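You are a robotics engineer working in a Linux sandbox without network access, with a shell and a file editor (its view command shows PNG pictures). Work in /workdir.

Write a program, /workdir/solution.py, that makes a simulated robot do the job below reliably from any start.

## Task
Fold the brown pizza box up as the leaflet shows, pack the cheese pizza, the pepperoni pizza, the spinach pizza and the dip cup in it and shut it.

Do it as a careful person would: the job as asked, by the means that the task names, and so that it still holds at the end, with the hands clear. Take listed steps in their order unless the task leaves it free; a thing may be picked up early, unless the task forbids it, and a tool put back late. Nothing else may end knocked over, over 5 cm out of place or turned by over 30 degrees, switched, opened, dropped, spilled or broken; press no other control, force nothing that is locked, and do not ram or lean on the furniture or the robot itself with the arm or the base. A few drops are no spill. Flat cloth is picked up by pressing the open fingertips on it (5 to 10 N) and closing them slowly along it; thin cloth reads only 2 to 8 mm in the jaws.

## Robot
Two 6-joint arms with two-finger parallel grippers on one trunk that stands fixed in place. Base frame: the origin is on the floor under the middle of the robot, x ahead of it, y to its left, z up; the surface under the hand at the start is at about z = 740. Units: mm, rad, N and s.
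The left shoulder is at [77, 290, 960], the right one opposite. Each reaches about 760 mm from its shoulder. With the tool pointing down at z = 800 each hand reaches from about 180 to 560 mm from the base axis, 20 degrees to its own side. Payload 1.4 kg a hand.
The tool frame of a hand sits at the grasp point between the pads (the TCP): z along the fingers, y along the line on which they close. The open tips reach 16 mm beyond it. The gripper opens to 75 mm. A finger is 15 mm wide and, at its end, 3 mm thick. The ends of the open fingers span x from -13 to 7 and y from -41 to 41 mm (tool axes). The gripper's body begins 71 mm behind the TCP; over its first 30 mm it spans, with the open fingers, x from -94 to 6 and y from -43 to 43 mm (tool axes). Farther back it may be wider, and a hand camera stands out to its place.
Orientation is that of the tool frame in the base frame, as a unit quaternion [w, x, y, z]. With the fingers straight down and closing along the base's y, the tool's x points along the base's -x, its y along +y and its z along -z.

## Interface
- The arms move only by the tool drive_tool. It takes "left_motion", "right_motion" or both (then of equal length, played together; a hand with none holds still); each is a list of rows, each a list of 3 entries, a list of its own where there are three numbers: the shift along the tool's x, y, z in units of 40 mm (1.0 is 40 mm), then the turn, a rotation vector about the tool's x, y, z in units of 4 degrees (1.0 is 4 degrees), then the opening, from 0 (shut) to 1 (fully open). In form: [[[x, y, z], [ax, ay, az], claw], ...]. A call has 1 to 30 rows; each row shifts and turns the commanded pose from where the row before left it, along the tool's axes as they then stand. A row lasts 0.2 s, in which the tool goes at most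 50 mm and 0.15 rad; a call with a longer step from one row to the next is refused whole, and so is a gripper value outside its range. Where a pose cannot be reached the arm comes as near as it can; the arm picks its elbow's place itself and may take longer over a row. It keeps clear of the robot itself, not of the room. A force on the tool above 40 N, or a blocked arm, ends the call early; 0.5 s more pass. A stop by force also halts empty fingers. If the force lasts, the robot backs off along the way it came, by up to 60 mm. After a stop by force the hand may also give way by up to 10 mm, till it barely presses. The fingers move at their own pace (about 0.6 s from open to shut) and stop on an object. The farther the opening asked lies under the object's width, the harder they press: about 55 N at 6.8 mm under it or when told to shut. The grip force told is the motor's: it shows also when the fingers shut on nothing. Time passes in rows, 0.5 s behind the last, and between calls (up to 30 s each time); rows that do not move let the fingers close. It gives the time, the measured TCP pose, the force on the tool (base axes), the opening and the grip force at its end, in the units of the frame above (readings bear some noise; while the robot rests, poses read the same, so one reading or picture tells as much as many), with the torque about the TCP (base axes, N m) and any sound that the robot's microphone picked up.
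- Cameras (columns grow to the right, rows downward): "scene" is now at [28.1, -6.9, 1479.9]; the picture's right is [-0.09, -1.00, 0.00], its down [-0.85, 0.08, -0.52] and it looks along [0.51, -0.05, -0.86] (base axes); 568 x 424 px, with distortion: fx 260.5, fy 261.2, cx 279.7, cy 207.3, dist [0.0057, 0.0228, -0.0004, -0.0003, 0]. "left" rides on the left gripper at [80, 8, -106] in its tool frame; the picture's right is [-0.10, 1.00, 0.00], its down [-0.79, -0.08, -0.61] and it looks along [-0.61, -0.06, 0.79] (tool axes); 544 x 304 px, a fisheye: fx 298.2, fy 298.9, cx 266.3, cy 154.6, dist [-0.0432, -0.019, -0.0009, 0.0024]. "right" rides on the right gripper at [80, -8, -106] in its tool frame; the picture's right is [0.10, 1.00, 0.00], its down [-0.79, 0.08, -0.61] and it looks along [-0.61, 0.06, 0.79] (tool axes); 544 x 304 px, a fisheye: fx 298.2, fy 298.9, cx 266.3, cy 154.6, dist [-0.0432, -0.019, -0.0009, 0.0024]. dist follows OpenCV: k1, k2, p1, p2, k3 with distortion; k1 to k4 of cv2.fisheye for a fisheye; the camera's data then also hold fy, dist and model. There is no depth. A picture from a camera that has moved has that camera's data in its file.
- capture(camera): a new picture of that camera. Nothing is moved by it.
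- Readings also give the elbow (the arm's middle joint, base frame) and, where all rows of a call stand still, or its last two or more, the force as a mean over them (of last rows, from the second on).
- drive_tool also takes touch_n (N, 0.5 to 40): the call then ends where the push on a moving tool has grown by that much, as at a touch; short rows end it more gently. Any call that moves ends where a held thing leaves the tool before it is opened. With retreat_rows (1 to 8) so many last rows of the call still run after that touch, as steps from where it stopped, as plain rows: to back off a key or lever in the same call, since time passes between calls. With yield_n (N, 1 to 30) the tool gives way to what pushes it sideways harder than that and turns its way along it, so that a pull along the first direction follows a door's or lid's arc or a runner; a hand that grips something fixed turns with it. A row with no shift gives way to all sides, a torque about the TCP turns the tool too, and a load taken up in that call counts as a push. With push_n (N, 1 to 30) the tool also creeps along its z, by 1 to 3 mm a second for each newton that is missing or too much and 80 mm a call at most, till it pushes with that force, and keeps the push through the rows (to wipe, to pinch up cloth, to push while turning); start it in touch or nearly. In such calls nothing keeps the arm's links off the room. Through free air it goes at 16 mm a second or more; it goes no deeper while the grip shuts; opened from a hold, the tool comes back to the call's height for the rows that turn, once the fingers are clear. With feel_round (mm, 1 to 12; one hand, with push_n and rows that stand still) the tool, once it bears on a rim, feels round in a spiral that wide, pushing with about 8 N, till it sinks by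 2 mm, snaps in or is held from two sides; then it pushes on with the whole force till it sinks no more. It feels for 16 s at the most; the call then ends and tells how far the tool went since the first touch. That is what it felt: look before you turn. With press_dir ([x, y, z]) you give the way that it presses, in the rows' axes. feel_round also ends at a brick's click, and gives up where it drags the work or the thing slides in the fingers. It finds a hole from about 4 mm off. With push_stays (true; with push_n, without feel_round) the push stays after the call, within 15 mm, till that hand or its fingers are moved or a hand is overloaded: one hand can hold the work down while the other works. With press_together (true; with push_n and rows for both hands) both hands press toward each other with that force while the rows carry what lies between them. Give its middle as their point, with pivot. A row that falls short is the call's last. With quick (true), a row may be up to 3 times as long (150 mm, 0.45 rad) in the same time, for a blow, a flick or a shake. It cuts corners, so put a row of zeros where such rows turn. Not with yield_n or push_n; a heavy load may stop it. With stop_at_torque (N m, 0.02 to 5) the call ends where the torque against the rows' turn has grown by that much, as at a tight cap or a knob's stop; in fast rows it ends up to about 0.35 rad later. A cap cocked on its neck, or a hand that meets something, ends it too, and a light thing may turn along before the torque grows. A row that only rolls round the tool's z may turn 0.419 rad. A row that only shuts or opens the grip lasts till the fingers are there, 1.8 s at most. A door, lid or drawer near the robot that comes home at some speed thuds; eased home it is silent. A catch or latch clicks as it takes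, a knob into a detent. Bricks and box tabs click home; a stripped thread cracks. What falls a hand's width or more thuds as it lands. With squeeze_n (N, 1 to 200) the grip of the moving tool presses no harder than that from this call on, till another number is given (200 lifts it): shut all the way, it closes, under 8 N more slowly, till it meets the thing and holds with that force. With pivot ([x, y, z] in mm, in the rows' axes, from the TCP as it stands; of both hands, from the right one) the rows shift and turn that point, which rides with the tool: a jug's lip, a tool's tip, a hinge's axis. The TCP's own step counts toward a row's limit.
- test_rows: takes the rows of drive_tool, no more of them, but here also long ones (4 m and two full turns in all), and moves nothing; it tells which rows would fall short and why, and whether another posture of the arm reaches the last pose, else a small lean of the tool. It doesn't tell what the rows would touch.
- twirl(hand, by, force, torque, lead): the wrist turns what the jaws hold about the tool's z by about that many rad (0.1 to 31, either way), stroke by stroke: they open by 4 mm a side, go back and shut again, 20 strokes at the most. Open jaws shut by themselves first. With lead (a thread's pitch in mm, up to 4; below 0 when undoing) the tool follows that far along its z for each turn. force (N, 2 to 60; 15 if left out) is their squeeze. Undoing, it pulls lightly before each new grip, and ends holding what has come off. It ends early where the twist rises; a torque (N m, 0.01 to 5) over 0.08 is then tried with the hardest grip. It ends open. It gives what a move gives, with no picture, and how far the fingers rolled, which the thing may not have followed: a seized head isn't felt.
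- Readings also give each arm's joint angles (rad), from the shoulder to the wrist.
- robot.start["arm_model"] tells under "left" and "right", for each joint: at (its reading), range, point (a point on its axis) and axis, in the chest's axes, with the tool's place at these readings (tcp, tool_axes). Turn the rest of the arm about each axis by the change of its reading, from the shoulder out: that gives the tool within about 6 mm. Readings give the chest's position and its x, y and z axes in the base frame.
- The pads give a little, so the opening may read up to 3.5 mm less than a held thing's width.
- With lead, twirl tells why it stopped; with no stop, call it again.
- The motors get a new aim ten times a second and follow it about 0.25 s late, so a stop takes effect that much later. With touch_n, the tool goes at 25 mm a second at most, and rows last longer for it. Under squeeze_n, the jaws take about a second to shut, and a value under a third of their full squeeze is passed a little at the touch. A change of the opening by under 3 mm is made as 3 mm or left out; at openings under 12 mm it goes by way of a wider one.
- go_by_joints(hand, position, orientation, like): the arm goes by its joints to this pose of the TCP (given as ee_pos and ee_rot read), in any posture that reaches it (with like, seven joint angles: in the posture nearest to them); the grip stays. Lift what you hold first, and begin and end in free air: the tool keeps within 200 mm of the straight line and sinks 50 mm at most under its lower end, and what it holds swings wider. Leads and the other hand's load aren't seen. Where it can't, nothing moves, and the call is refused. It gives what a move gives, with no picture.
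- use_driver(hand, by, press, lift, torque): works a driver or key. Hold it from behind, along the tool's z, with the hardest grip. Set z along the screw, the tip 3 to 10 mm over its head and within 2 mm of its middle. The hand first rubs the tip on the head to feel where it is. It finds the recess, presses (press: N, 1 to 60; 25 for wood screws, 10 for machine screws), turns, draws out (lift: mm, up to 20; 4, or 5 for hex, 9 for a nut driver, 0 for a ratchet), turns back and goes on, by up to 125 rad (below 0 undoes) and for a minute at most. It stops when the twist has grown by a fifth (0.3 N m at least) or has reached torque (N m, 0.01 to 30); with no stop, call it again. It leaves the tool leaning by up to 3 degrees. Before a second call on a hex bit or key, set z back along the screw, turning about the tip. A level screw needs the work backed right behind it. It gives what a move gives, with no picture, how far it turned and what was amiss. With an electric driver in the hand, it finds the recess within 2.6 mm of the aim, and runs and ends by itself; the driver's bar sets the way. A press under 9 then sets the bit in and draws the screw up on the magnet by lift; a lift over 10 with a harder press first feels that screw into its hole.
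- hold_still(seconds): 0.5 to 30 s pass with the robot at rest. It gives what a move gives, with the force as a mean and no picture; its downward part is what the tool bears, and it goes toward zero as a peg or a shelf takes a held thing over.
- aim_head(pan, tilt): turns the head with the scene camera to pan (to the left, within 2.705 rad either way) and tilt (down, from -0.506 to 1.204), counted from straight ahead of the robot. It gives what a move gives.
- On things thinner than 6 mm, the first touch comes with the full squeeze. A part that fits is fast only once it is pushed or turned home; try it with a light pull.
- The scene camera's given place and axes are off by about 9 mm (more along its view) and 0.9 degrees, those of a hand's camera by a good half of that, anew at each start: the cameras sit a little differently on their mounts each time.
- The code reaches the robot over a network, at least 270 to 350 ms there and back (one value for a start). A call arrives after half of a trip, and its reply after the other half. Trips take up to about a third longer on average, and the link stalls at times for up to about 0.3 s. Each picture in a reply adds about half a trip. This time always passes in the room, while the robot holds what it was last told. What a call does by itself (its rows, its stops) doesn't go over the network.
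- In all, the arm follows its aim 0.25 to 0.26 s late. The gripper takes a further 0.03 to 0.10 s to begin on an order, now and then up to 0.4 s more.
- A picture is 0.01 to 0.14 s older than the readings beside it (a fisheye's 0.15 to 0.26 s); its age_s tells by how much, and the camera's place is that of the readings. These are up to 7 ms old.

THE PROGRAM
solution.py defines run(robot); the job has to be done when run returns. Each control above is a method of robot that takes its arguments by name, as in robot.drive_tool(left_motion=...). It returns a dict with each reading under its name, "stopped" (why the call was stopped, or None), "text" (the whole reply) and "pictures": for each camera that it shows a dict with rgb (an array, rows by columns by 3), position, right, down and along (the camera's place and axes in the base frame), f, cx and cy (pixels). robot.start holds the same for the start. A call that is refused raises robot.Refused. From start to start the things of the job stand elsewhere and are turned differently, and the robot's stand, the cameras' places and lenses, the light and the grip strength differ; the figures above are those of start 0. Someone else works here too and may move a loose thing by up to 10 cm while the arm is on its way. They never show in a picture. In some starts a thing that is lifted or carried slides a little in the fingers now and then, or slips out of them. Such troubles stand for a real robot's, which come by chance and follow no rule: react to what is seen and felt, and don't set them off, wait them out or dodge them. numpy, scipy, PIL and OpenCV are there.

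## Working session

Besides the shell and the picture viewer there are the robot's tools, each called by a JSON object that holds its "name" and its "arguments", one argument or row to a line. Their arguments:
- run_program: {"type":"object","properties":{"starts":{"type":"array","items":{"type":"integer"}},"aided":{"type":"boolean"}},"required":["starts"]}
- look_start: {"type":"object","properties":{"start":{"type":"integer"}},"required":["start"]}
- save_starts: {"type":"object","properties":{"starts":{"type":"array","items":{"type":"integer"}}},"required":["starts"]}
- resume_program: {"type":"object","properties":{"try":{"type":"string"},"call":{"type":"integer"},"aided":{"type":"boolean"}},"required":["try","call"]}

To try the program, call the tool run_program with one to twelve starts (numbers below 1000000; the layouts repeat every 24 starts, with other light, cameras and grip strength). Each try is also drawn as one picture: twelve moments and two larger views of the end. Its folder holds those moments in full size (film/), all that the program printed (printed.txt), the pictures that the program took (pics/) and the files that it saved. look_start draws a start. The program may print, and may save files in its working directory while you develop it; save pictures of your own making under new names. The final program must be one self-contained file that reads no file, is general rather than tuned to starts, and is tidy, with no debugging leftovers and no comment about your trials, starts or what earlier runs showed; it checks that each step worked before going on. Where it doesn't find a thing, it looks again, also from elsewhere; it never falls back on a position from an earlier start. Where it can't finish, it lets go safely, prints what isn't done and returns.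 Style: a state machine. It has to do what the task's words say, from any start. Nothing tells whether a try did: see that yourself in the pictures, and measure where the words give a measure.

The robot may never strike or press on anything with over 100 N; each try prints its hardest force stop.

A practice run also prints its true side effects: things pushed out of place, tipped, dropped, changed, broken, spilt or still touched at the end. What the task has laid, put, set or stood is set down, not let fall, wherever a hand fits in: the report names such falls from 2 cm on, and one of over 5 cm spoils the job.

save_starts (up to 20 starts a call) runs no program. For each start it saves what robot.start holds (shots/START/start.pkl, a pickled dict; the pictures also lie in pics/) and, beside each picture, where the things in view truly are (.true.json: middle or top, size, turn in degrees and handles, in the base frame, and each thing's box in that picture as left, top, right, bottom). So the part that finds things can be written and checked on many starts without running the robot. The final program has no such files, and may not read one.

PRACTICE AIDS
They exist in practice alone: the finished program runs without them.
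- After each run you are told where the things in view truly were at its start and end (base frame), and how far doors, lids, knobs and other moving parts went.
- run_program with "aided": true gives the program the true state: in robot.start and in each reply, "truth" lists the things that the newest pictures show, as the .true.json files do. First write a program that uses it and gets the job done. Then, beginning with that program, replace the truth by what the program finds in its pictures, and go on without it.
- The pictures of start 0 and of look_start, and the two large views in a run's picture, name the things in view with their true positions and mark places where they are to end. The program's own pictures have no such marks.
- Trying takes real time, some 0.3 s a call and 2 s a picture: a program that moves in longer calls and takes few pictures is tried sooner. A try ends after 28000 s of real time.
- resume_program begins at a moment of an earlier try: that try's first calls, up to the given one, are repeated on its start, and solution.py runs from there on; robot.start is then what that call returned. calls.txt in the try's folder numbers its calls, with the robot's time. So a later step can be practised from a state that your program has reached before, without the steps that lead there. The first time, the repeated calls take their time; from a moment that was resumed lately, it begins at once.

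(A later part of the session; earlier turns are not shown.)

```bash
cd /workdir; ls; ls dev; ls runs | tail -30; wc -l src/*; cat dev/b.sh; cat dev/clean.sh
```

```text
clean_093.py
dev
pics
runs
shots
solution.py
src
src_091
src_093
src_097
start0
D.npy
angles.py
arc.py
b.sh
base.py
bot.py
box.py
cam.py
ck.py
clean.sh
crop.py
d.sh
dry.py
e1.py
e10.py
e11.py
e12.py
e2.py
e3.py
e4.py
e5.py
e6.py
e7.py
e8.py
e9.py
e_pry.py
ear.py
ed.py
ev.py
exp.py
fake.py
fill.py
fin.py
fitguard.py
fitpair.py
fitpair2.py
fitpair3.py
fitpair4.py
fitpair5.py
hook.py
ins.py
kin.py
kn.py
last.sh
lib0.py
lk.py
loc.py
loc2.py
lv.py
mk.sh
model.py
mont.py
ncc.py
off.py
p.sh
pry.py
pv.py
rm.py
sd.py
se.py
sg.py
sh.sh
slips.py
tr.sh
v3.py
vv.py
vz.py
w.sh
wh.py
wing.py
x.sh
091_start1222
091_start1223
092_start1220
093_start2401
093_start2403
093_start2404
093_start2407
093_start2410
093_start2413
093_start2415
093_start2416
093_start2417
093_start2418
093_start2419
093_start2421
094_start1200
095_start1200
096_start1200
097_start2400
097_start2402
097_start2405
097_start2406
097_start2408
097_start2409
097_start2411
097_start2412
097_start2414
097_start2420
097_start2422
097_start2423
    68 src/a_geometry.py
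   110 src/b_arm.py
   139 src/c_box.py
   279 src/d_vision.py
   105 src/d_wares.py
   392 src/e_rig.py
   530 src/f_hands.py
   198 src/f_pack.py
   428 src/g_job.py
  2249 total
#!/bin/bash
# b.sh [stop-before-state] [run-dir:call[:first-state] ...]
cd /workdir; cat src/[a-z]_*.py dev/hook.py ${EXP:+dev/$EXP.py} > solution.py
python3 - "$@" >> solution.py <<'P'
import sys,base64,glob,os,zlib,re
print('MOST =',os.environ.get('MOST',999)); print('PEEK =',os.environ.get('PEEK',0)); print('CHEAT =',os.environ.get('CHEAT',0)); print('EXTRA =',os.environ.get('EXTRA',0))
a=sys.argv[1:] or ['']
print(f'LAST = {a[0]!r}; RESUMES = {{}}')
for r in a[1:]:
    run,n,first=(r.split(':')+[''])[:3]
    t=float(re.search(rf'^{n} ([\d.]+) s',open(f'/workdir/runs/{run}/calls.txt').read(),re.M)[1])
    print(f'RESUMES[{t}] = ({int(n)}, {base64.b64encode(zlib.compress(open(f"/workdir/runs/{run}/ck{int(n):04d}.pkl","rb").read()))!r}, {first!r})')
P
python3 -c "compile(open('/workdir/solution.py').read(),'s','exec')"
#!/bin/bash
cd /workdir; cat src/[a-z]_*.py | grep -vE '^\s*(say\(|peek\(|measured\(|view\.share =|if self\.box: say\()' > solution.py
python3 - <<'Q'
import ast,builtins,re,collections
s=open('/workdir/solution.py').read(); t=ast.parse(s)
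stored=set(); loaded=collections.Counter(); attrs=collections.Counter(); defs=[]; sattrs=set()
for n in ast.walk(t):
    if isinstance(n,ast.Name): (stored.add(n.id) if isinstance(n.ctx,ast.Store) else loaded.update([n.id]))
    elif isinstance(n,ast.Attribute): attrs.update([n.attr]) if isinstance(n.ctx,ast.Load) else sattrs.add(n.attr)
    elif isinstance(n,(ast.FunctionDef,ast.ClassDef)): stored.add(n.name); defs.append(n)
    elif isinstance(n,ast.arg): stored.add(n.arg)
    elif isinstance(n,ast.alias): stored.add(n.asname or n.name)
    elif isinstance(n,ast.ExceptHandler) and n.name: stored.add(n.name)
print('undefined',[k for k in loaded if k not in stored and not hasattr(builtins,k)])
print('unused',[k for k in stored if not loaded[k] and not attrs[k] and f"'{k}'" not in s and k!='_'], [a for a in sattrs if not attrs[a]])
for d in defs:
    if isinstance(d,ast.FunctionDef):
        st={n.id for n in ast.walk(d) if isinstance(n,ast.Name) and isinstance(n.ctx,ast.Store)}|{a.arg for a in d.args.args}
        ld={n.id for n in ast.walk(d) if isinstance(n,ast.Name) and isinstance(n.ctx,ast.Load)}
        if st-ld-{'_','self'}: print(d.name,st-ld-{'_','self'})
L=s.split('\n'); print(len(L),'lines; >140:',sum(len(l)>140 for l in L),' >150:',sum(len(l)>150 for l in L),'max',max(map(len,L)))
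Q
```

```bash
cd /workdir; cat src/g_job.py
```

```text
# ---------------------------------------------------------------- the job

FRONT = ('front wall', 'wall top', 'inner wall')
LID = ('back wall', 'lid')
ENDS_OF_BOX = ('far ', 'near ')
LOCKED = 245            # the least sum of the front's creases with the tabs in their slots
LOCKED_FRONT = {**dict(zip(FRONT, (90, 85, 95))), **{end + name: 90 for end in ENDS_OF_BOX for name in ('side', 'front ear')}}
FLAT_LID = dict.fromkeys(LID, 0)
SET = .65               # the share of a bend, beyond its first 11 degrees, that stays


@dataclass(frozen=True)
class Fold:
    """A step of the leaflet."""
    plan: str               # the method that plans it
    creases: tuple
    least: float            # what they add up to when it is done
    rest: float = 0.        # where a single crease should come to rest
    most: float = 0.        # how far it may be bent for that
    before: str = 'base'    # the panel that bars this step once it is up


BACK_EARS = [Fold('plan_ear', (end + 'back ear',), 85, 92, 165, 'back wall') for end in ENDS_OF_BOX]
TRAY_FOLDS = (*(Fold('plan_side', (end + 'side',), 83, 89, 160, end + 'front ear') for end in ENDS_OF_BOX),
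              *(Fold('plan_ear', (end + 'front ear',), 78, 93, 165, 'front wall') for end in ENDS_OF_BOX),
              *(Fold('plan_ear', (end + 'side',), 80, 93, 165, 'front wall') for end in ENDS_OF_BOX),
              Fold('plan_front', FRONT, 80), Fold('plan_tuck', FRONT, LOCKED), *BACK_EARS)
HANDLE = Fold('plan_flap', ('flap',), 12, 22, 45, 'back wall')
BACK_UP, LID_BACK, LID_UP = Fold('plan_lid', LID, 30, before='back wall'), Fold('plan_lid_back', LID, 0), Fold('plan_lid', LID, 30)
FLAP = Fold('plan_flap', ('flap',), 48, 53, 125, 'back wall')
LID_FOLDS = (*(Fold('plan_wing', (end + 'wing',), 87, 92, 168, 'back wall') for end in ENDS_OF_BOX), FLAP)


class Job:
    """The state machine: each state is a method that gives the name of the next. Every step that touches the box is followed
    by 'inspect', which measures what it did, and by 'choose', which repeats it or goes on."""
    MOST_TRIES, MOST_TROUBLES = 8, 30

    def __init__(self, robot):
        self.rig = Packer(robot)
        self.tries, self.troubles, self.calibrated, self.raised = Counter(), 0, False, False
        self.fold, self.farther, self.places, self.pulls = None, Counter(), [], []
        self.place, self.thing, self.packed, self.undone = None, None, {}, 'the box is not folded'

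    def step(self, state):
        """Runs a state. Whatever goes wrong in it, the hands let go and the work is looked at anew."""
        try:
            return getattr(self, state)()
        except Exception as trouble:
            print(f'{state}: {trouble}')
            say('error', traceback.format_exc(-4)) if not isinstance(trouble, (Trouble, self.rig.robot.Refused)) else 0
            self.troubles += 1
            self.rig.withdraw()
            return 'give_up' if self.troubles > self.MOST_TROUBLES else 'inspect' if self.calibrated else 'survey'

    def give_up(self):
        self.rig.withdraw()
        print('Not finished:', self.undone)

    # Looking

    def overview(self, guesses, span):
        """Clears the view and finds the box, in one of these states, with the scene camera; if need be from other sides."""
        rig = self.rig
        for hand in rig.hands:
            rig.park(hand)
        for pan in (None, .3, -.3):
            if pan is not None:
                rig.note(rig.robot.aim_head(pan=pan, tilt=1.))
            view = rig.view()
            seen = rig.find_box(view, guesses, span)
            if pan is not None:
                rig.note(rig.robot.aim_head(pan=0., tilt=1.))
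            if seen:
                return view
        raise Trouble('the box is not found')

    def survey(self):
        rig = self.rig
        rig.box = None
        rig.forget()
        rig.note(rig.robot.aim_head(pan=0., tilt=1.))
        for hand in rig.hands:
            rig.park(hand, afresh=True)
        view = self.overview([Box(450, -84 * side, 0, side) for side in (1, -1)], 400)
        plan = Plan(view)
        rig.table_edge, rig.leaflet = plan.table_edge(), plan.leaflet(rig.box)
        return 'calibrate'

    def calibrate(self):
        rig = self.rig
        before = rig.view()
        for hand in rig.hands:
            rig.calibrate(hand)
            rig.park(hand)
        after = rig.view()
        before.p, before.R = after.p, after.R
        for view in (before, after):
            view.register(rig.box, np.diag(np.repeat([20., 1], 3) ** 2))
        say('moved px', norm(before.project(rig.box.rim[0]) - after.project(rig.box.rim[0])).max())
        if norm(before.project(rig.box.rim[0]) - after.project(rig.box.rim[0])).max() > 1.5:
            raise Trouble('the blank has been moved')
        self.calibrated = True
        return 'inspect'

    def inspect(self):
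        """Finds the box and the things, and measures the creases that the last step has worked on, and any back ear that it has knocked."""
        rig = self.rig
        view = self.overview([rig.box.folded(outcome) for outcome in rig.outcomes], 130)
        self.note_table(view)
        free = list(rig.outcomes[-1])
        if free:
            views = [view]
            for _ in range(2):
                hand, aim = rig.vantage(self.fold.creases, views[1:])
                views.append(rig.look_from(hand, aim))
                rig.park(hand)
                rig.fit(views[-1], skip=free, earlier=views[:-1])
                rig.box = fold_to_fit(views, [rig.box.folded(outcome) for outcome in rig.outcomes], free)
            measured(self, free, views)
            short = self.fold.rest - rig.box.folds(self.fold.creases)
            if 0 < short < .6 * self.fold.rest:
                self.farther[self.fold] += min(short / SET, 15)
            if rig.box.folds(FRONT) > LOCKED - 60 * (rig.clicks > 1):
                rig.box = rig.box.folded(LOCKED_FRONT)
            if rig.box.folds(LID) < 4 + 3 * self.tries['make_fold', LID_BACK]:
                rig.box = rig.box.folded(FLAT_LID)
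        rig.outcomes = [{}]
        for fold in BACK_EARS:
            made = fold.creases[0] not in free and rig.box.folds(fold.creases) > 60
            if made and rig.box.folds(LID) < 20 and view.shows_undone(rig.box, *fold.creases):
                self.fold = fold
                rig.expect(fold.creases, [45], [8])
                return 'inspect'
        return 'choose'

    def note_table(self, view):
        """Notes where the things and their boards are, and the best place for the box."""
        rig, plan = self.rig, Plan(view)
        rig.table_edge, rig.leaflet = plan.table_edge(), plan.leaflet(rig.box)
        laid = {thing: foot for thing, foot in rig.feet.items() if rig.box.holds(foot)}
        rig.feet = {**laid, **rig.things_in(view)}
        if self.thing in rig.feet and rig.box.holds(rig.feet[self.thing]):
            self.note_packed(laid.get(self.thing, rig.feet[self.thing]))
        rig.feet = {**{thing: foot for thing, foot in rig.feet.items() if not rig.box.holds(foot)},
                    **{thing: rig.box.at(*spot) for thing, spot in self.packed.items()}}
        rig.boards = plan.boards(rig.box, rig.table_edge, [foot for foot in rig.feet.values() if not rig.box.holds(foot)])
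        self.note_places(plan)

    def note_places(self, plan):
        """Ranks the places to which the box can be slid: square to the robot, within easy reach, clear of the other things.
        Flat panels are best taken up well on the table or well over its edge."""
        rig, box, room = self.rig, self.rig.box, plan.room(self.rig.box, self.rig.table_edge)
        creased = box.angles['flap'] > 40 and box.angles['near wing'] > 40
        least = max(rig.table_edge + 102, 395) if creased else 395
        goals = np.array([(*box.centre[:2], box.yaw)] + [(least + x, y, 0) for x in range(-40, 31, 5) for y in range(-204, 205, 6)])
        outline = np.unique(((box.rim[0] - box.centre) @ box.axes * [.1, .1 * box.lid_side, 0]).round(), axis=0) * 10

        def placed(points, poses):
            return points @ rot(Z, poses[:, 2]).transpose(0, 2, 1) + poses[:, None] * [1, 1, 0]

        gaps = [sample(room, plan.cells(placed(outline, goals[0] + (goals - goals[0]) * share))[..., ::-1]).min(1)
                for share in (.33, .67, 1)]
        x, y, yaw = goals.T
        costs = abs(x - least) + abs(y + 84 * box.lid_side) / 2 + 5 * abs(yaw)
        costs += 4 * np.maximum(45 - gaps[-1], 0) + 20 * np.maximum(10 - np.min(gaps, 0), 0)
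        if creased:
            costs += 3 * np.maximum(least - x, 0) * (least > 395)
        else:
            far_side = placed(np.array([(91, y * box.lid_side, 0) for y in range(-150, 330, 30)]), goals)
            costs += 4 * np.maximum(130 - rig.before_leaflet(far_side).min(1), 0)
        for name, edge in (('near side', V(-140, 0, 0)), ('near wing', V(-127.7, 250 * box.lid_side, 0))):
            costs += 8 * np.maximum(22 - abs(placed(edge[None], goals)[:, 0, 0] - rig.table_edge - 6.5), 0) * (box.angles[name] < 15)
        order = 1 + costs[1:].argsort()
        self.places = [box.moved(*goals[i]) for i in order if costs[i] < costs[order[0]] + 250]
        self.place = self.places[0] if costs[0] > costs[order[0]] + (35 if box.angles['far side'] < 40 else 55) else None
        say('place', self.places[0].centre, round(costs[order[0]]), round(costs[0]), rig.table_edge, rig.leaflet.min(), {t.name[:4]: f.round().tolist() for t, f in rig.feet.items()})

    def note_packed(self, foot):
        """Counts the thing in hand as packed if that place, where it has been seen, is in the box."""
        if self.rig.box.holds(foot):
            self.packed[self.thing] = (foot - self.rig.box.centre) @ self.rig.box.axes
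            self.thing = None

    def is_due(self, fold):
        """Whether a fold has still to be made. A little less will do where it has been made more than once."""
        box, allowance = self.rig.box, 2 * np.clip(self.tries['make_fold', fold] - 1, 0, 2)
        return box.folds(fold.creases) < fold.least - allowance and box.angles[fold.before] < 30

    def folds_due(self):
        """The folds still to be made, in the leaflet's order. The flap's edge is turned up as a handle to raise the back wall by,
        a little at first. The lid then leans back, and is laid on the table for its own folds and for the packing."""
        slope = self.rig.box.folds(LID)
        self.raised |= slope > BACK_UP.least
        if not self.raised:
            handle = HANDLE if self.tries['make_fold', BACK_UP] < 2 else FLAP
            return [fold for fold in (*TRAY_FOLDS, *([] if slope else [handle]), BACK_UP) if self.is_due(fold)]
        return [LID_BACK] if slope and not self.packed else [fold for fold in (*TRAY_FOLDS, *LID_FOLDS) if self.is_due(fold)]

    def choose(self):
        """Picks the first step that is not done yet."""
        rig, box, folds = self.rig, self.rig.box, self.folds_due()
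        loose = [thing for thing in THINGS if thing not in self.packed]
        self.fold = folds[0] if folds else LID_UP
        if folds:
            unseated = box.folds(FRONT) > LOCKED and self.tries['seat', FRONT] < 1 + (rig.clicks < 2)
            state, what = ('seat', FRONT) if unseated else ('make_fold', self.fold)
            self.undone = f'the {self.fold.creases[0]} is not folded, {len(loose)} things are not packed and the box is not shut'
        elif loose:
            state, self.thing, what = 'pack', loose[0], loose[0]
            self.undone = f'not packed: {", ".join(thing.name for thing in loose)}; the box is not shut'
        elif self.pulls and self.tries['put_board_back', len(self.pulls)] < 2:
            state, what = 'put_board_back', len(self.pulls)
        elif box.folds(LID) < 175.5 or not self.tries['press_lid', LID_UP]:
            ajar = box.folds(LID) > 168 and self.tries['press_lid', LID_UP] < 2 * max(self.tries['shut', LID_UP], 1)
            state = 'make_fold' if box.folds(LID) < LID_UP.least else 'press_lid' if ajar else 'shut'
            what, self.undone = LID_UP, 'the box is not shut'
        else:
            return 'finish'
        if self.place and box.folds(LID) < 10 and self.tries['shift', what] < 3 and not self.tries['make_room', what]:
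            state = 'shift'
        rig.failures = self.tries[state, what]
        self.tries[state, what] += 1
        return state if self.tries[state, what] <= self.MOST_TRIES else 'give_up'

    def finish(self):
        for hand in self.rig.hands:
            self.rig.park(hand)
        print('The box is folded, packed and shut.')

    # Folding

    def make_fold(self):
        try:
            plan = getattr(self, self.fold.plan)()
        except NoRoom:
            return 'make_room'
        self.rig.bend(*plan, more=self.farther[self.fold] / 10)
        return 'inspect'

    def make_room(self):
        """Finds the best place for the box at which the hands can make the fold."""
        rig, box, tried = self.rig, self.rig.box, [self.rig.box]
        self.tries['make_room', self.fold] += 1
        for place in self.places:
            if len(tried) < 20 and min(norm(place.centre - other.centre) for other in tried) > 17:
                tried.append(place)
                rig.box = box.moved(*place.centre[:2], 0)
                try:
                    getattr(self, self.fold.plan)()
                    self.place = rig.box
                    return 'shift'
                except NoRoom:
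                    continue
                finally:
                    rig.box, rig.outcomes = box, [{}]
        return 'give_up'

    def shift(self):
        floor = [(0, 2)] if self.packed else [(x, y) for x in range(-70, 71, 20) for y in (-70, -40, -10)]
        self.rig.drag(self.place, [floor, [(x, y) for x in range(-70, 71, 20) for y in (230, 260)]])
        return 'inspect'

    def seat(self):
        """Presses the inner wall right down, so that its tabs click home."""
        rig = self.rig
        aims = [(hand, Aim(rig.box.at(0, -91, 52), plumb(way * rig.box.axes[:, 1]), .8)) for hand in rig.hands for way in (1, -1)]
        hand, aim = min(aims, key=lambda pair: rig.strain(pair[0], pair[1:]) + norm(pair[1].point - pair[0].arm.base) / 100)
        rig.press(hand, aim, 32)
        rig.let_up(hand)
        return 'inspect'

    # The plan for a fold is the working hand, its strokes, the other hand's stance and press, and the seconds to hold the bend.

    def overbend(self):
        return min(self.fold.rest / SET + 11 + self.farther[self.fold], self.fold.most)

    def plan_panel(self, edges, spots):
        """Takes a panel up at one of these points of its edge and bends it over, while the other hand presses on one of the spots.
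        The edge of a flat panel has to lie well on the table or hang over."""
        rig, (name,), angle = self.rig, self.fold.creases, self.overbend()
        creases = [Crease(rig.box, name, V(*edge, 0)) for edge in edges]
        margins = [crease.at(0, crease.width)[0] - rig.table_edge for crease in creases]
        options = [(abs(lean) / 12, hand, crease.scoop(sign, lean, angle, margin < 0, (25, 29, 18)[rig.failures % 3]))
                   for crease, margin in zip(creases, margins) if not -7 < margin < 20 or crease.rest > 15
                   for hand in rig.hands for lean in (0, -14, 14) for sign in (1, -1)]
        boxes = [rig.box.folded({name: a}) for a in (45, 90, angle)]
        enough = max(angle - 3, 140) if name.endswith('wing') else np.inf
        return *rig.team(options, spots, boxes), 27, 12, lambda tip: creases[0].angle_of(tip) > enough

    def plan_side(self):
        name, = self.fold.creases
        sign = PANELS[name][2][0]
        names = [name.replace('side', part) for part in ('side', 'front ear', 'back ear')]
        self.rig.expect(names, (45, 0, 0), (86, -10, -10), (91, -28, -28))
        return self.plan_panel([(140 * sign, y) for y in range(-60, 61, 30)],
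                               [(x * sign, y) for x in range(-35, 26, 15) for y in range(-80, 81, 20)])

    def plan_wing(self):
        sign = PANELS[self.fold.creases[0]][2][0]
        self.rig.expect(self.fold.creases, [45], [96])
        return self.plan_panel([(127.7 * sign, y) for y in range(215, 291, 25)],
                               [(x * sign, y) for x in range(-35, 26, 15) for y in range(170, 311, 20)])

    def plan_flap(self):
        self.rig.expect(self.fold.creases, [self.fold.rest / 2], [self.fold.rest + 7])
        return self.plan_panel([(x, 367) for x in (-30, 0, 30)], [(x, y) for x in range(-40, 41, 20) for y in range(195, 271, 15)])

    def plan_ear(self):
        """Rolls an ear in. A side that leans out is drawn in by its front ear."""
        rig, name, angle = self.rig, self.fold.creases[0].replace('side', 'front ear'), self.overbend()
        toward = PANELS[name][2][1]
        crease = Crease(rig.box, name, V(138 * np.sign(PANELS[name][3][0, 0]), 127 * toward, 0))
        leans = [(hand, tilt, rot(np.cross(crease.foot - hand.arm.base, Z), tilt)) for hand in rig.hands for tilt in (0, 10, 20, 30)]
        options = [((tilt / 18) ** 2 + (first + 8) / 18, hand, crease.roll(sign, lean, first, angle, self.fold.rest, 22 * (toward < 0)))
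                   for hand, tilt, lean in leans for sign in (1, -1) for first in (-8, 7, 22)]
        spots = [(x, y) for x in range(-40, 41, 20) for y in ((0, 20, 40, 60, 80) if toward < 0 else (-50, -30, 200, 230, 260, 290))]
        rig.expect([name, PANELS[name][0]][:1 + (toward < 0)], (45, 86), (88, 76), (88, 86))
        return *rig.team(options, spots, [rig.box.folded({name: a}) for a in (90, angle)], grip=.8), 16, 12

    def team_for_front(self, strokes, rows):
        rig = self.rig
        options = [(abs(lean) / 12 + abs(x) / 25, hand, strokes(Front(rig.box, x), sign, lean))
                   for hand in rig.hands for x in (0, -15, 15) for lean in (0, -14, 14) for sign in (1, -1)]
        boxes = [rig.box.folded(dict(zip(FRONT, (90, a, a)))) for a in (30, 50)]
        return rig.team(options, [(x, y) for x in range(-40, 41, 20) for y in rows], boxes, grip=.8)

    def plan_front(self):
        self.rig.expect(FRONT, (22, 15, 0), (52, 47, 2))
        return *self.team_for_front(Front.scoop, range(-10, 61, 14)), 18, 10

    def plan_tuck(self):
        self.rig.clicks = 0
        self.rig.expect(FRONT, (55, 55, 35), (88, 75, 60), (90, 83, 96))
        return *self.team_for_front(Front.tuck, (60, 80, 120, 160)), 20, 1

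    def plan_lid(self):
        rig = self.rig
        options = [(abs(lean) / 12, hand, Lid(rig.box).lift(sign, lean))
                   for hand in rig.hands for lean in (0, -14, 14, -26, 26) for sign in (1, -1)]
        boxes = [rig.box.folded(dict(zip(LID, angles))) for angles in ((45, 20), (90, 14))]
        rig.expect(LID, (8, 10), (30, 2), (30, 42), (40, 11))
        return *rig.team(options, [(x, y) for x in (-8, 0, 8) for y in (-12, -4, 4)], boxes), 15, 10

    def plan_lid_back(self):
        rig = self.rig
        options = [(abs(lean) / 12 + abs(x) / 25, hand, Lid(rig.box).lay(sign, lean, x))
                   for hand in rig.hands for x in (0, -25, 25) for lean in (0, -14, 14) for sign in (1, -1)]
        rig.expect(LID, (2, 0), (18, 4))
        return *rig.team(options, [(x, y) for x in range(-40, 41, 20) for y in (-40, -20, 0)], [rig.box], grip=.8), 15, 10

    # Packing and shutting

    def pack(self):
        """Packs a thing. After a failure it sees whether that lies at a board's edge, and after two it seeks the thing anew."""
        rig, failures = self.rig, self.rig.failures % 3
        if self.thing not in rig.feet or failures == 2:
            rig.feet[self.thing] = rig.seek(self.thing)
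        elif failures and .3 < table_round(rig.view(), rig.feet[self.thing], 45) < .9:
            return 'clear_board'
        self.note_packed(foot := rig.feet[self.thing])
        try:
            if self.thing:
                rig.transfer(self.thing, foot)
        except NoRoom:
            rig.feet[self.thing] = foot
            return 'pull_board'
        return 'inspect'

    def board(self):
        """The hand nearest to the thing to be packed, that thing's foot, and spots on the board that it touches."""
        rig, foot = self.rig, self.rig.feet[self.thing]
        for hand in rig.hands:
            rig.park(hand)
        spots = Plan(rig.view()).board_under(rig.box, rig.table_edge, foot)
        if not (norm(spots - foot) > 45).any():
            raise Trouble(f'the {self.thing.name} cannot be taken where it lies')
        return min(rig.hands, key=lambda hand: norm(foot - hand.arm.base)), foot, spots

    def pull_board(self):
        """Draws a board nearer with a thing that is out of reach."""
        hand, foot, spots = self.board()
        toward = (hand.arm.base - foot) * [1, 1, 0]
        if norm(toward) < 620:
            raise Trouble(f'the {self.thing.name} cannot be taken where it lies')
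        self.pulls.append(self.rig.pull(hand, foot, spots, 70 * unit(toward)))
        return 'inspect'

    def clear_board(self):
        """Draws a board away from a thing that lies half on it or hard by it."""
        hand, foot, spots = self.board()
        away = (spots - foot)[np.argsort(abs(norm(spots - foot) - 55))[:40]].mean(0) * [1, 1, 0]
        self.pulls.append(self.rig.pull(hand, foot, spots, 35 * unit(away)))
        return 'inspect'

    def put_board_back(self):
        self.rig.slide(*self.pulls[-1])
        self.pulls.pop()
        return 'inspect'

    def expect_lid(self):
        rest = min(self.rig.box.angles['flap'], 70)
        self.rig.expect((*LID, 'flap'), (90, 90, 88), (88, 76, rest), (50, 50, rest))

    def shut(self):
        self.expect_lid()
        self.rig.shut()
        return 'inspect'

    def press_lid(self):
        """Pushes the lid right down at its front."""
        rig = self.rig
        self.expect_lid()
        hand, top = rig.hands[::rig.box.lid_side][1], Lid(rig.box).guide(166, 50)
        rig.travel(hand, top.shifted(60 * Z))
        rig.move(hand, top.shifted(8 * Z, force=-2 * Z), top.but(force=-4 * Z), speed=5, still=2)
        peek(hand, 'press', 0)
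        rig.wait(10)
        rig.let_up(hand)
        return 'inspect'


def run(robot):
    job, state = Job(robot), 'survey'
    while state:
        state = job.step(state)
```

```bash
cd /workdir; sed -n 1,300p src/f_hands.py
```

```text
# ---------------------------------------------------------------- what the hands do

def leanings(tilts, ways=8, rolls=8):
    """Tool axes that lean from plumb by each of these tilts, all ways round and in all rolls, and the tilt of each."""
    circle = lambda n: rot(Z, np.arange(n) * 360 / n)[:, :, 0]
    pairs = [(rot(axis, tilt) @ plumb(way), tilt) for tilt in tilts for axis in circle(ways if tilt else 1) for way in circle(rolls)]
    return tuple(np.array(part) for part in zip(*pairs))


class Crease:
    """The crease of a panel, across from a point of its free edge."""
    SPRING = .026    # N mm for each degree that it is bent from its rest and each mm of its length

    def __init__(self, box, name, spot):
        _, at, out, _ = PANELS[name]
        flat = box.folded({name: 0})
        self.name, self.width = name, (spot - at) @ out
        self.foot = flat.place(name, spot - out * self.width)
        self.out, self.up = flat.ways(name)
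        self.length = np.ptp(PANELS[name][3] @ np.cross(out, Z)[:2])
        self.rest = box.angles[name]

    def along(self, angle):
        return self.out * np.cos(np.radians(angle)) + self.up * np.sin(np.radians(angle))

    def normal(self, angle):
        return self.along(angle + 90)

    def at(self, angle, radius, behind=0.):
        return self.foot + self.along(angle) * radius - self.normal(angle) * behind

    def angle_of(self, point):
        return np.degrees(np.arctan2((point - self.foot) @ self.up, (point - self.foot) @ self.out)) % 360

    def moment(self, angle):
        """What it takes to bend it so far: it springs, and beyond a limit it also takes a set."""
        return self.SPRING * self.length * np.clip(angle - self.rest, 0, .4 * angle + 7)

    def scoop(self, sign, lean, end, hangs, pry):
        """Strokes by which the outer finger of the open hand takes a panel up and bends it over. A panel that lies on the table is
        first pried up by a push of so many newtons on its edge, so that the finger can get under it."""
        def aim(angle, under, push, shift=0 * Z, bears=1):
            grip = np.interp(angle, (55, 100), (1, .45))
            tip = V(4, 37.5 * grip * sign, 16)
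            point = self.at(angle, self.width) - np.interp(angle, (35, 90), (under, 12)) * Z
            point = point if angle < 90 else self.at(angle, self.width - np.interp(angle, (90, 120), (12, 16)), 1.5)
            level = np.interp(angle, (35, 60, 120, 145, 170), (push, *bend * V(1, 1, .74, .32)))
            level *= np.clip((angle - self.rest + 10) / 50, 0, 1) if self.rest > 30 else 1
            force = Z * np.interp(angle, (0, 10, 45, 100, 130, 170), (3, 8, 7, 0, -.9 * bend, -1.6 * bend)) - self.out * level
            force = force * bears if point[2] > TABLE + .5 or hangs else V(*force[:2] * bears, -7)
            return Aim(point + shift, rot(self.out, lean) @ plumb(self.out, sign * Y, tip), grip, tip, force, springy=angle > 65)

        strokes, start, bend = [], self.rest * (self.rest > 15), 1.8 * self.length / self.width
        if not start and not hangs:
            up = [aim(angle, 1.5, pry) for angle in range(5, 36, 5)]
            up += [aim(30, 1.5, 12), aim(25, 1.5, 4), aim(22, 1.5, 0, 15 * self.out, 0)]
            strokes = [[aim(0, 1.5, 0, 8 * self.out, 0)], [aim(0, 1.5, 6), aim(0, 1.5, .9 * pry)], up]
            start = 9
        under = 8 if hangs else min(1.5 + self.width * np.sin(np.radians(start)), 12)
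        marks = [start] + [mark for mark in (40, 76, 96, 114, 125, 135, 145, 155) if start + 15 < mark < end - 5] + [end]
        arcs = [[aim(angle, under, 10) for angle in np.linspace(a, b, int((b - a) / 6) + 2)[1:]] for a, b in zip(marks, marks[1:])]
        arcs[0][:1] = aim(start, under, 12).steps_to(arcs[0][0], 8)
        if end > 130:
            arcs.append([arcs[-1][-1].but(force=2.6 * bend * self.normal(end + 8), springy=False)])
        back = np.linspace(end, .6 * end - 18, 6)[1:]
        return [*strokes, [aim(start, under, 0, (12 + start / 20) * self.out, 0)], [aim(start, under, 12)], *arcs,
                [aim(angle, 12, 0, bears=max(2 - k, 0) / 3) for k, angle in enumerate(back)]
                + [aim(back[-1], 12, 0, 5 * self.out + 25 * Z, 0)]]

    def roll(self, sign, lean, first, end, rest, righting):
        """Strokes by which a hand takes an upright ear loosely between its fingers, from above, and rolls it round its crease.
        To spare the wrist's range, the hand stands aslant to the ear till that has reached the first angle.
        The roll pushes a loose side out, so the hand at last pinches the ear and draws the side in by so many degrees."""
        down = np.cross(self.out, self.up) * -np.sign(np.cross(self.out, self.up)[2])

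        def aim(angle, grip=.2, pushes=1):
            slant = np.clip(first - angle, 0, 48)
            R = lean @ frame(down, sign * self.along(angle + slant))
            play = max(6 - slant / 25 - 10 * abs(R[:, 2] @ self.normal(angle)) / (R[:, 2] @ down), 0)
            return Aim(self.at(angle, 38, -play * pushes) + 9.5 * down, R, grip + .25 * np.tan(np.radians(slant)), V(2, 0, 6), squeeze=10)

        way = [aim(angle) for angle in np.linspace(self.rest, end, 20)[1:]]
        way[-1] = way[-1].but(force=self.normal(end) * self.moment(end) / 38, exact=True)
        held = aim(rest, 0, 0)
        drawn = held.shifted(np.radians(righting) * (30 * self.along(90) + 46 * down))
        righted = [held] * 6 + held.steps_to(drawn.but(force=3 * down), 6) + [drawn.but(force=3 * down)] * 10
        return [[aim(self.rest, .5, 0)], [aim(self.rest, .2, 0)], way,
                [aim(angle, .2, 0) for angle in np.linspace(end, rest, 8)] + (righted if righting else [])
                + [drawn.but(grip=.35)] * 2 + [held.shifted(-35 * down, grip=.35)]]


class Front(Crease):
    """The front wall, the wall top and the inner wall, which roll up together. The curl is the sum of the upper two creases."""
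    SPRING, INNER = .04, 44.2

    def __init__(self, box, x):
        super().__init__(box, 'front wall', V(x, -144.5, 0))
        self.curl = box.angles['wall top'] + box.angles['inner wall']

    def touch(self, wall, curl, radius, behind=0.):
        """A point of the inner wall, and the force there that holds all three creases so."""
        top = 3.5 * self.along(wall + np.clip(curl - 10, curl / 2, 96))
        knee = self.at(wall, self.width) + top
        point = knee + top + radius * self.along(wall + curl) - behind * self.normal(wall + curl)
        levers = np.cross(np.cross(self.out, self.up), [point - self.foot, point - knee])
        moments = self.moment(wall), np.interp(curl - self.curl, (0, 24, 100), (0, 170, 250))
        return point, levers.T @ np.linalg.solve(levers @ levers.T + 30 * np.eye(2), moments)

    def scoop(self, sign, lean):
        """Strokes by which the outer finger of the open hand pries the edge up, gets under it and bends all three creases."""
        def aim(wall, curl, under, push, shift=0 * Z, bears=1):
            grip = np.interp(wall + curl, (70, 130), (1, .45))
            tip = V(4, 37.5 * grip * sign, 16)
            point, force = self.touch(wall, curl, self.INNER) if wall + curl < 90 else self.touch(wall, curl, self.INNER - 12, 1.5)
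            force = force - np.interp(wall, (20, 50), (push, 0)) * unit(point - self.foot) + np.interp(wall, (30, 55), (5, 0)) * Z
            point = point - np.interp(wall + curl, (40, 89, 90), (under, max(under, 12 * (under > 2)), 0)) * Z
            force = force * bears if point[2] > TABLE + .5 else V(*force[:2] * bears, -7)
            return Aim(point + shift, rot(self.out, lean) @ plumb(self.out, sign * Y, tip), grip, tip, force)

        strokes, wall, curl = [], self.rest, self.curl
        if wall + curl / 2 < 14:
            beside, grasp = aim(0, 0, 1.5, 0, 8 * self.out, 0), [aim(0, 0, 1.5, 11)]
            pry = lambda *pairs: [aim(0, 0, 1.5, 7)] + [aim(a, .9 * a, 1.5, push) for a, push in pairs]
            strokes = [[beside], grasp, pry((2, 5), (4, 5), (7, 5), (4, 4), (2, 2)) + [aim(1, 1, 1.5, 0, 3 * self.out, 0), beside], grasp,
                       pry(*((a, 5) for a in (2, 4, 7, 10, 14, 18, 22, 26, 30)), (22, 3), (15, 1)) + [aim(12, 8, 1.5, 0, 6 * self.out, 0)]]
            wall, curl = 8, 2
        way = [(a, np.interp(a, (wall, 45, 90), (curl, max(curl, 36), 66))) for a in np.arange(90, wall + 2, -5)[::-1]]
        way += [(90, c) for c in range(72, 103, 6)]
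        arc = [aim(a, c, 12, 2) for a, c in way]
        back = [aim(a, c, 12, 0, bears=max(1 - k / 4, 0)) for k, (a, c) in enumerate(np.linspace(way[-1], (45, 42), 7))]
        return [*strokes, [aim(wall, curl, 12, 0, 9 * self.out, 0)], [aim(wall, curl, 12, 3)], arc[:5], arc[5:-6], arc[-6:],
                back + [back[-1].shifted(8 * self.out + 25 * Z)]]

    def tuck(self, sign, lean):
        """Strokes by which one finger curls the inner wall over and down, while the other comes to bear on the front wall's top.
        The jaws shut aslant, which lifts the inner wall, so that its tabs slide over the floor and do not jam."""
        corner = self.at(90, self.width + .5, 1.5)

        def aim(wall, curl, behind=1.5):
            point, force = self.touch(wall, curl, 33, behind)
            slant = np.interp(curl, (105, 145), (0, 17))
            R = rot(np.cross(Z, self.out), -slant) @ rot(self.out, lean) @ plumb(np.cross(self.out, Z) * sign)
            grip = (58 if curl <= 100 else (point - corner) @ R[:, 1] * sign + np.interp(curl, (118, 145), (19, 0))) / 75
            tip = V(4, (37.5 * grip + np.interp(wall + curl, (150, 180), (3, 0))) * sign, 16)
            force = force if curl < 100 else -np.interp(curl, (120, 145), (1, 4)) * self.out - np.interp(curl, (125, 145), (8, 13)) * Z
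            return Aim(point, R, grip, tip, force)

        way = np.linspace((self.rest, self.curl), (90, np.clip(self.curl + 34, 78, 98)), 9)
        last = aim(90, 155).by_tip(TIPS).but(force=-4 * self.out - 6 * Z, squeeze=45)
        shut = last.shifted(7 * sign * -last.R[:, 1], grip=0., force=-5 * self.out - 12 * Z)
        seated = shut.shifted(4 * self.out + Z, R=rot(np.cross(self.out, Z), 10) @ shut.R, force=-3 * self.out - 18 * Z)
        away = seated.but(grip=.5, force=0 * Z)
        return [[aim(*way[0], 14).but(force=0 * Z)], [aim(*pair) for pair in way], [aim(90, c) for c in range(int(way[-1][1]) + 6, 121, 6)],
                [aim(90, c) for c in range(125, 156, 5)], [last, last.towards(shut, .5)] + [shut] * 8, [seated] * 4,
                [seated.but(squeeze=13)] * 6, [seated.but(squeeze=8)] * 6, [away] * 3 + [away.shifted(-38 * away.R[:, 2])]]


class Lid(Crease):
    """The back wall and the lid, which rise together, and the flap at their end. The slope is the sum of the first two creases."""
    LENGTH, FLAP = 183.3, 39.3

    def __init__(self, box):
        super().__init__(box, 'back wall', V(0, 144.4, 0))
        self.slope, self.flap = self.rest + box.angles['lid'], box.angles['flap']
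        self.hinge = np.cross(self.out, Z)

    def touch(self, wall, slope, radius, behind=0.):
        return self.at(wall, self.width) + radius * self.along(slope) - behind * self.normal(slope)

    def push(self, sign, lean, wall, slope, radius, tilt, grip=0., off=0.):
        """The aim of a hand whose upper finger stands on the lid's outside."""
        R = rot(self.out, lean) @ rot(self.hinge, -tilt) @ plumb(self.out, sign * Y)
        return Aim(self.touch(wall, slope, radius, 2 + off), R, grip, V(2, -sign * (37.5 * grip + 2), 16))

    def on_flap(self, slope, off=0., behind=0.):
        """A point of the flap, when the lid has been lifted by it to that slope."""
        tilt = slope + self.flap
        return self.touch(.4 * slope, slope, self.LENGTH) + (self.FLAP - 17 + off) * self.along(tilt) - behind * self.normal(tilt)

    def pinch(self, sign, lean):
        """Strokes by which a hand lifts the lid by its upright flap, so that it stays off the table."""
        def aim(slope, grip=0., off=0.):
            R = rot(self.normal(slope + self.flap), lean) @ frame(-self.along(slope + self.flap), sign * self.hinge)
            return Aim(self.on_flap(slope, off), R, grip, squeeze=14)

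        start = max(self.slope, 0)
        return [[aim(start, .6, 30), aim(start, .6)], [aim(start)] * 4, [aim(slope) for slope in np.linspace(start, 58, 12)[1:]],
                [aim(slope) for slope in (46, 34, 22)] + [aim(20, .5)] * 2 + [aim(20, .5, 35)]]

    def wedge(self, sign, lean):
        """Strokes by which the shut fingers do the same from under a flap that is all but straight."""
        def aim(slope):
            return self.push(sign, lean, 0, 0, 0, np.interp(slope, (0, 14), (38, 62))).but(point=self.on_flap(slope, 0, 2))

        low = aim(0).but(point=V(*aim(0).point[:2], TABLE + 6))
        return [[low.shifted(28 * self.out)], [low], [aim(slope) for slope in np.linspace(0, 58, 16)[1:]],
                [aim(slope) for slope in (46, 34, 22, 14)] + [aim(10).shifted(35 * self.out)]]

    def lift(self, sign, lean):
        """Strokes by which a hand takes the lid off the table, gets under it, slides down past its crease
        and brings the back wall upright."""
        def aim(wall, slope, radius, bears=1):
            tilt = np.interp(slope, (30, 58), (38, 62))
            under = (self.LENGTH - radius) * np.tan(np.radians(max(102 - tilt - slope, 0)))
            pushed = self.push(roll, 0, wall, slope, radius, tilt, off=min(under, 25))
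            return pushed.but(force=bears * self.normal(slope) * self.moment(wall) / (radius + self.width))

        def way(*marks):
            return [aim(*mark) for a, b in zip(marks, marks[1:]) for mark in np.linspace(a, b, 6)[1:]]

        taking = self.pinch(sign, lean) if self.flap > 40 else self.wedge(sign, lean)
        roll, under, raised, near = np.sign(taking[0][0].R[:, 1] @ self.out), (5, 11, 163), (30, 58, 163), (50, 61, -2)
        first, back = aim(*under, 0), [aim(wall, wall + 11, -4, 0) for wall in (80, 65, 50)]
        beyond = first.shifted((105 - .8 * self.flap) * self.out)
        return [*(taking if self.slope < 14 else []), [beyond.shifted(130 * Z), beyond, first], way(under, raised),
                way(raised, (37, 62, 90), near), way(near, (70, 81, -6), (93, 104, -6)), back + [back[-1].shifted(150 * self.out + 50 * Z)]]

    def lay(self, sign, lean, x):
        """Strokes by which the shut fingertips lay the lid back on the table, from its inside."""
        def aim(share, off=0., down=0.):
            point = self.touch(share * self.rest, share * self.slope, 35, -CARD / 2 - off) + x * self.hinge
            return Aim(point, rot(self.out, lean) @ plumb(sign * self.hinge), 0., force=-down * Z)

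        return [[aim(1, 12)], [aim(share, 0, 2) for share in np.linspace(1, 0, 9)], [aim(0, 0, 12)],
                [aim(0, 4), aim(.5, 10), aim(.5, 10).shifted(30 * Z)]]

    def lower(self, sign, lean, slope, wall=90):
        """The aim of an open hand whose lower finger keeps the back wall upright, so that the wings pass the ears,
        while its upper finger pushes the lid over."""
        tilt = np.interp(slope, (55, 80, 113, 122, 140, 156, 172), (62, 72, 72, 65, 49, 36, 24))
        upper = np.interp(slope, (60, 110, 130, 180), (0, 1.3, 3.2, 4.2))
        lower = np.interp(wall, (60, 90), (0, 4)) * np.interp(slope, (113, 150), (1, 0))
        pushed = self.push(sign, lean, wall, slope, 55, tilt, np.interp(slope, (125, 155), (.92, .78)))
        return pushed.but(force=upper * self.normal(slope) - lower * self.out)

    def felt_by(self, hand):
        """How far the box has slid toward its back, and the lid's slope, from the fingertips of the hand that lowers it."""
        tip = hand.aim.tip
        slid = (hand.now(tip * [1, 0, 1] - np.sign(tip) * Y * hand.width / 2).point - self.foot) @ self.out - CARD / 2
        lever = hand.now(tip).point - self.at(90, self.width) - slid * self.out
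        return slid, np.degrees(np.arctan2(lever @ Z, lever @ self.out) % (2 * np.pi) + 1 / norm(lever))

    def guide(self, before, height, push=0., tilt=-1.):
        """The aim of open fingers whose sides make a steep ramp for the flap's edge, so far before the lid's crease and so high."""
        point = self.foot - before * self.out + (height - CARD / 2) * Z
        return Aim(point, frame(rot(self.hinge, tilt) @ -Z, self.out), .9, V(6, 0, 15), push * self.out)


class Hands(Rig):
    """Looks, presses and folds."""
    AXES, TILTS = leanings((0, 15, 30, 42, 54))

    def stances(self, hand, points, costs, obstacles, avoid=None, limit=50., grip=0.):
        """The cost and the aim of the best way for the fingertips to stand on one of the points, clear of the obstacles
        and of the other arm's balls to avoid. Open fingers both stand."""
        level = abs(self.AXES[:, 2, 1]) * grip < .01
        R, tilts = self.AXES[level], self.TILTS[level]
        q = hand.joints(points[:, None], R, TIPS).reshape(-1, 6)
        cost = (costs[:, None] + (tilts / 30) ** 2 + 1.5 * (tilts > 40)).ravel() + np.maximum(22 - slack(q), 0) / 8
        order = np.argsort(cost)[:(slack(q) > 6).sum()]
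        best = limit, None
        for part in np.array_split(order, len(order) // 200 + 1):
            if not len(part) or cost[part[0]] > best[0]:
                break
            gaps = self.clearance(hand, q[part], grip, obstacles) + 2
            if avoid is not None:
                gaps = np.minimum(gaps, gap(hand.balls(q[part], grip, GUARD), avoid) - 14)
            total = cost[part] + np.where(gaps > 2, np.maximum(20 - gaps, 0) / 8, np.inf)
            point, axes = divmod(part[total.argmin()], len(R))
            best = min(best, (total.min(), Aim(points[point], R[axes], grip)), key=lambda pair: pair[0])
        return best

    def land(self, hand, aim, depth=15.):
        """Comes down on the surface that lies about at the aim. Tells whether it is there."""
        self.move(hand, aim.shifted(5 * Z), speed=10)
        free = hand.force[2]
        for down in np.arange(1, depth, 1.7):
            self.move(hand, aim.shifted(-down * Z), speed=3)
            if hand.force[2] > np.clip(free + 3, 4.5, 6):
                self.felt(hand, aim.point[2] - .5)
                return True
        return False

    def press(self, hand, aim, force):
        """Presses the shut fingertips on the card."""
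        self.travel(hand, aim.shifted(16 * Z))
        if not self.land(hand, aim):
            raise Trouble('nothing is felt under the fingertips')
        self.move(hand, hand.aim.but(point=V(*hand.aim.point[:2], hand.now().point[2]), force=-Z * force), still=2)
        self.bear_down(hand, force)

    def bear_down(self, hand, force):
        """Goes a little deeper till the hand presses down with about that force."""
        for _ in range(3):
            short = force - (hand.force[2] - hand.load()[2]) / 2
            if short > 2.5:
                self.move(hand, hand.aim.shifted(-Z * min(short / 2, 4)), speed=1.5, still=2)
```

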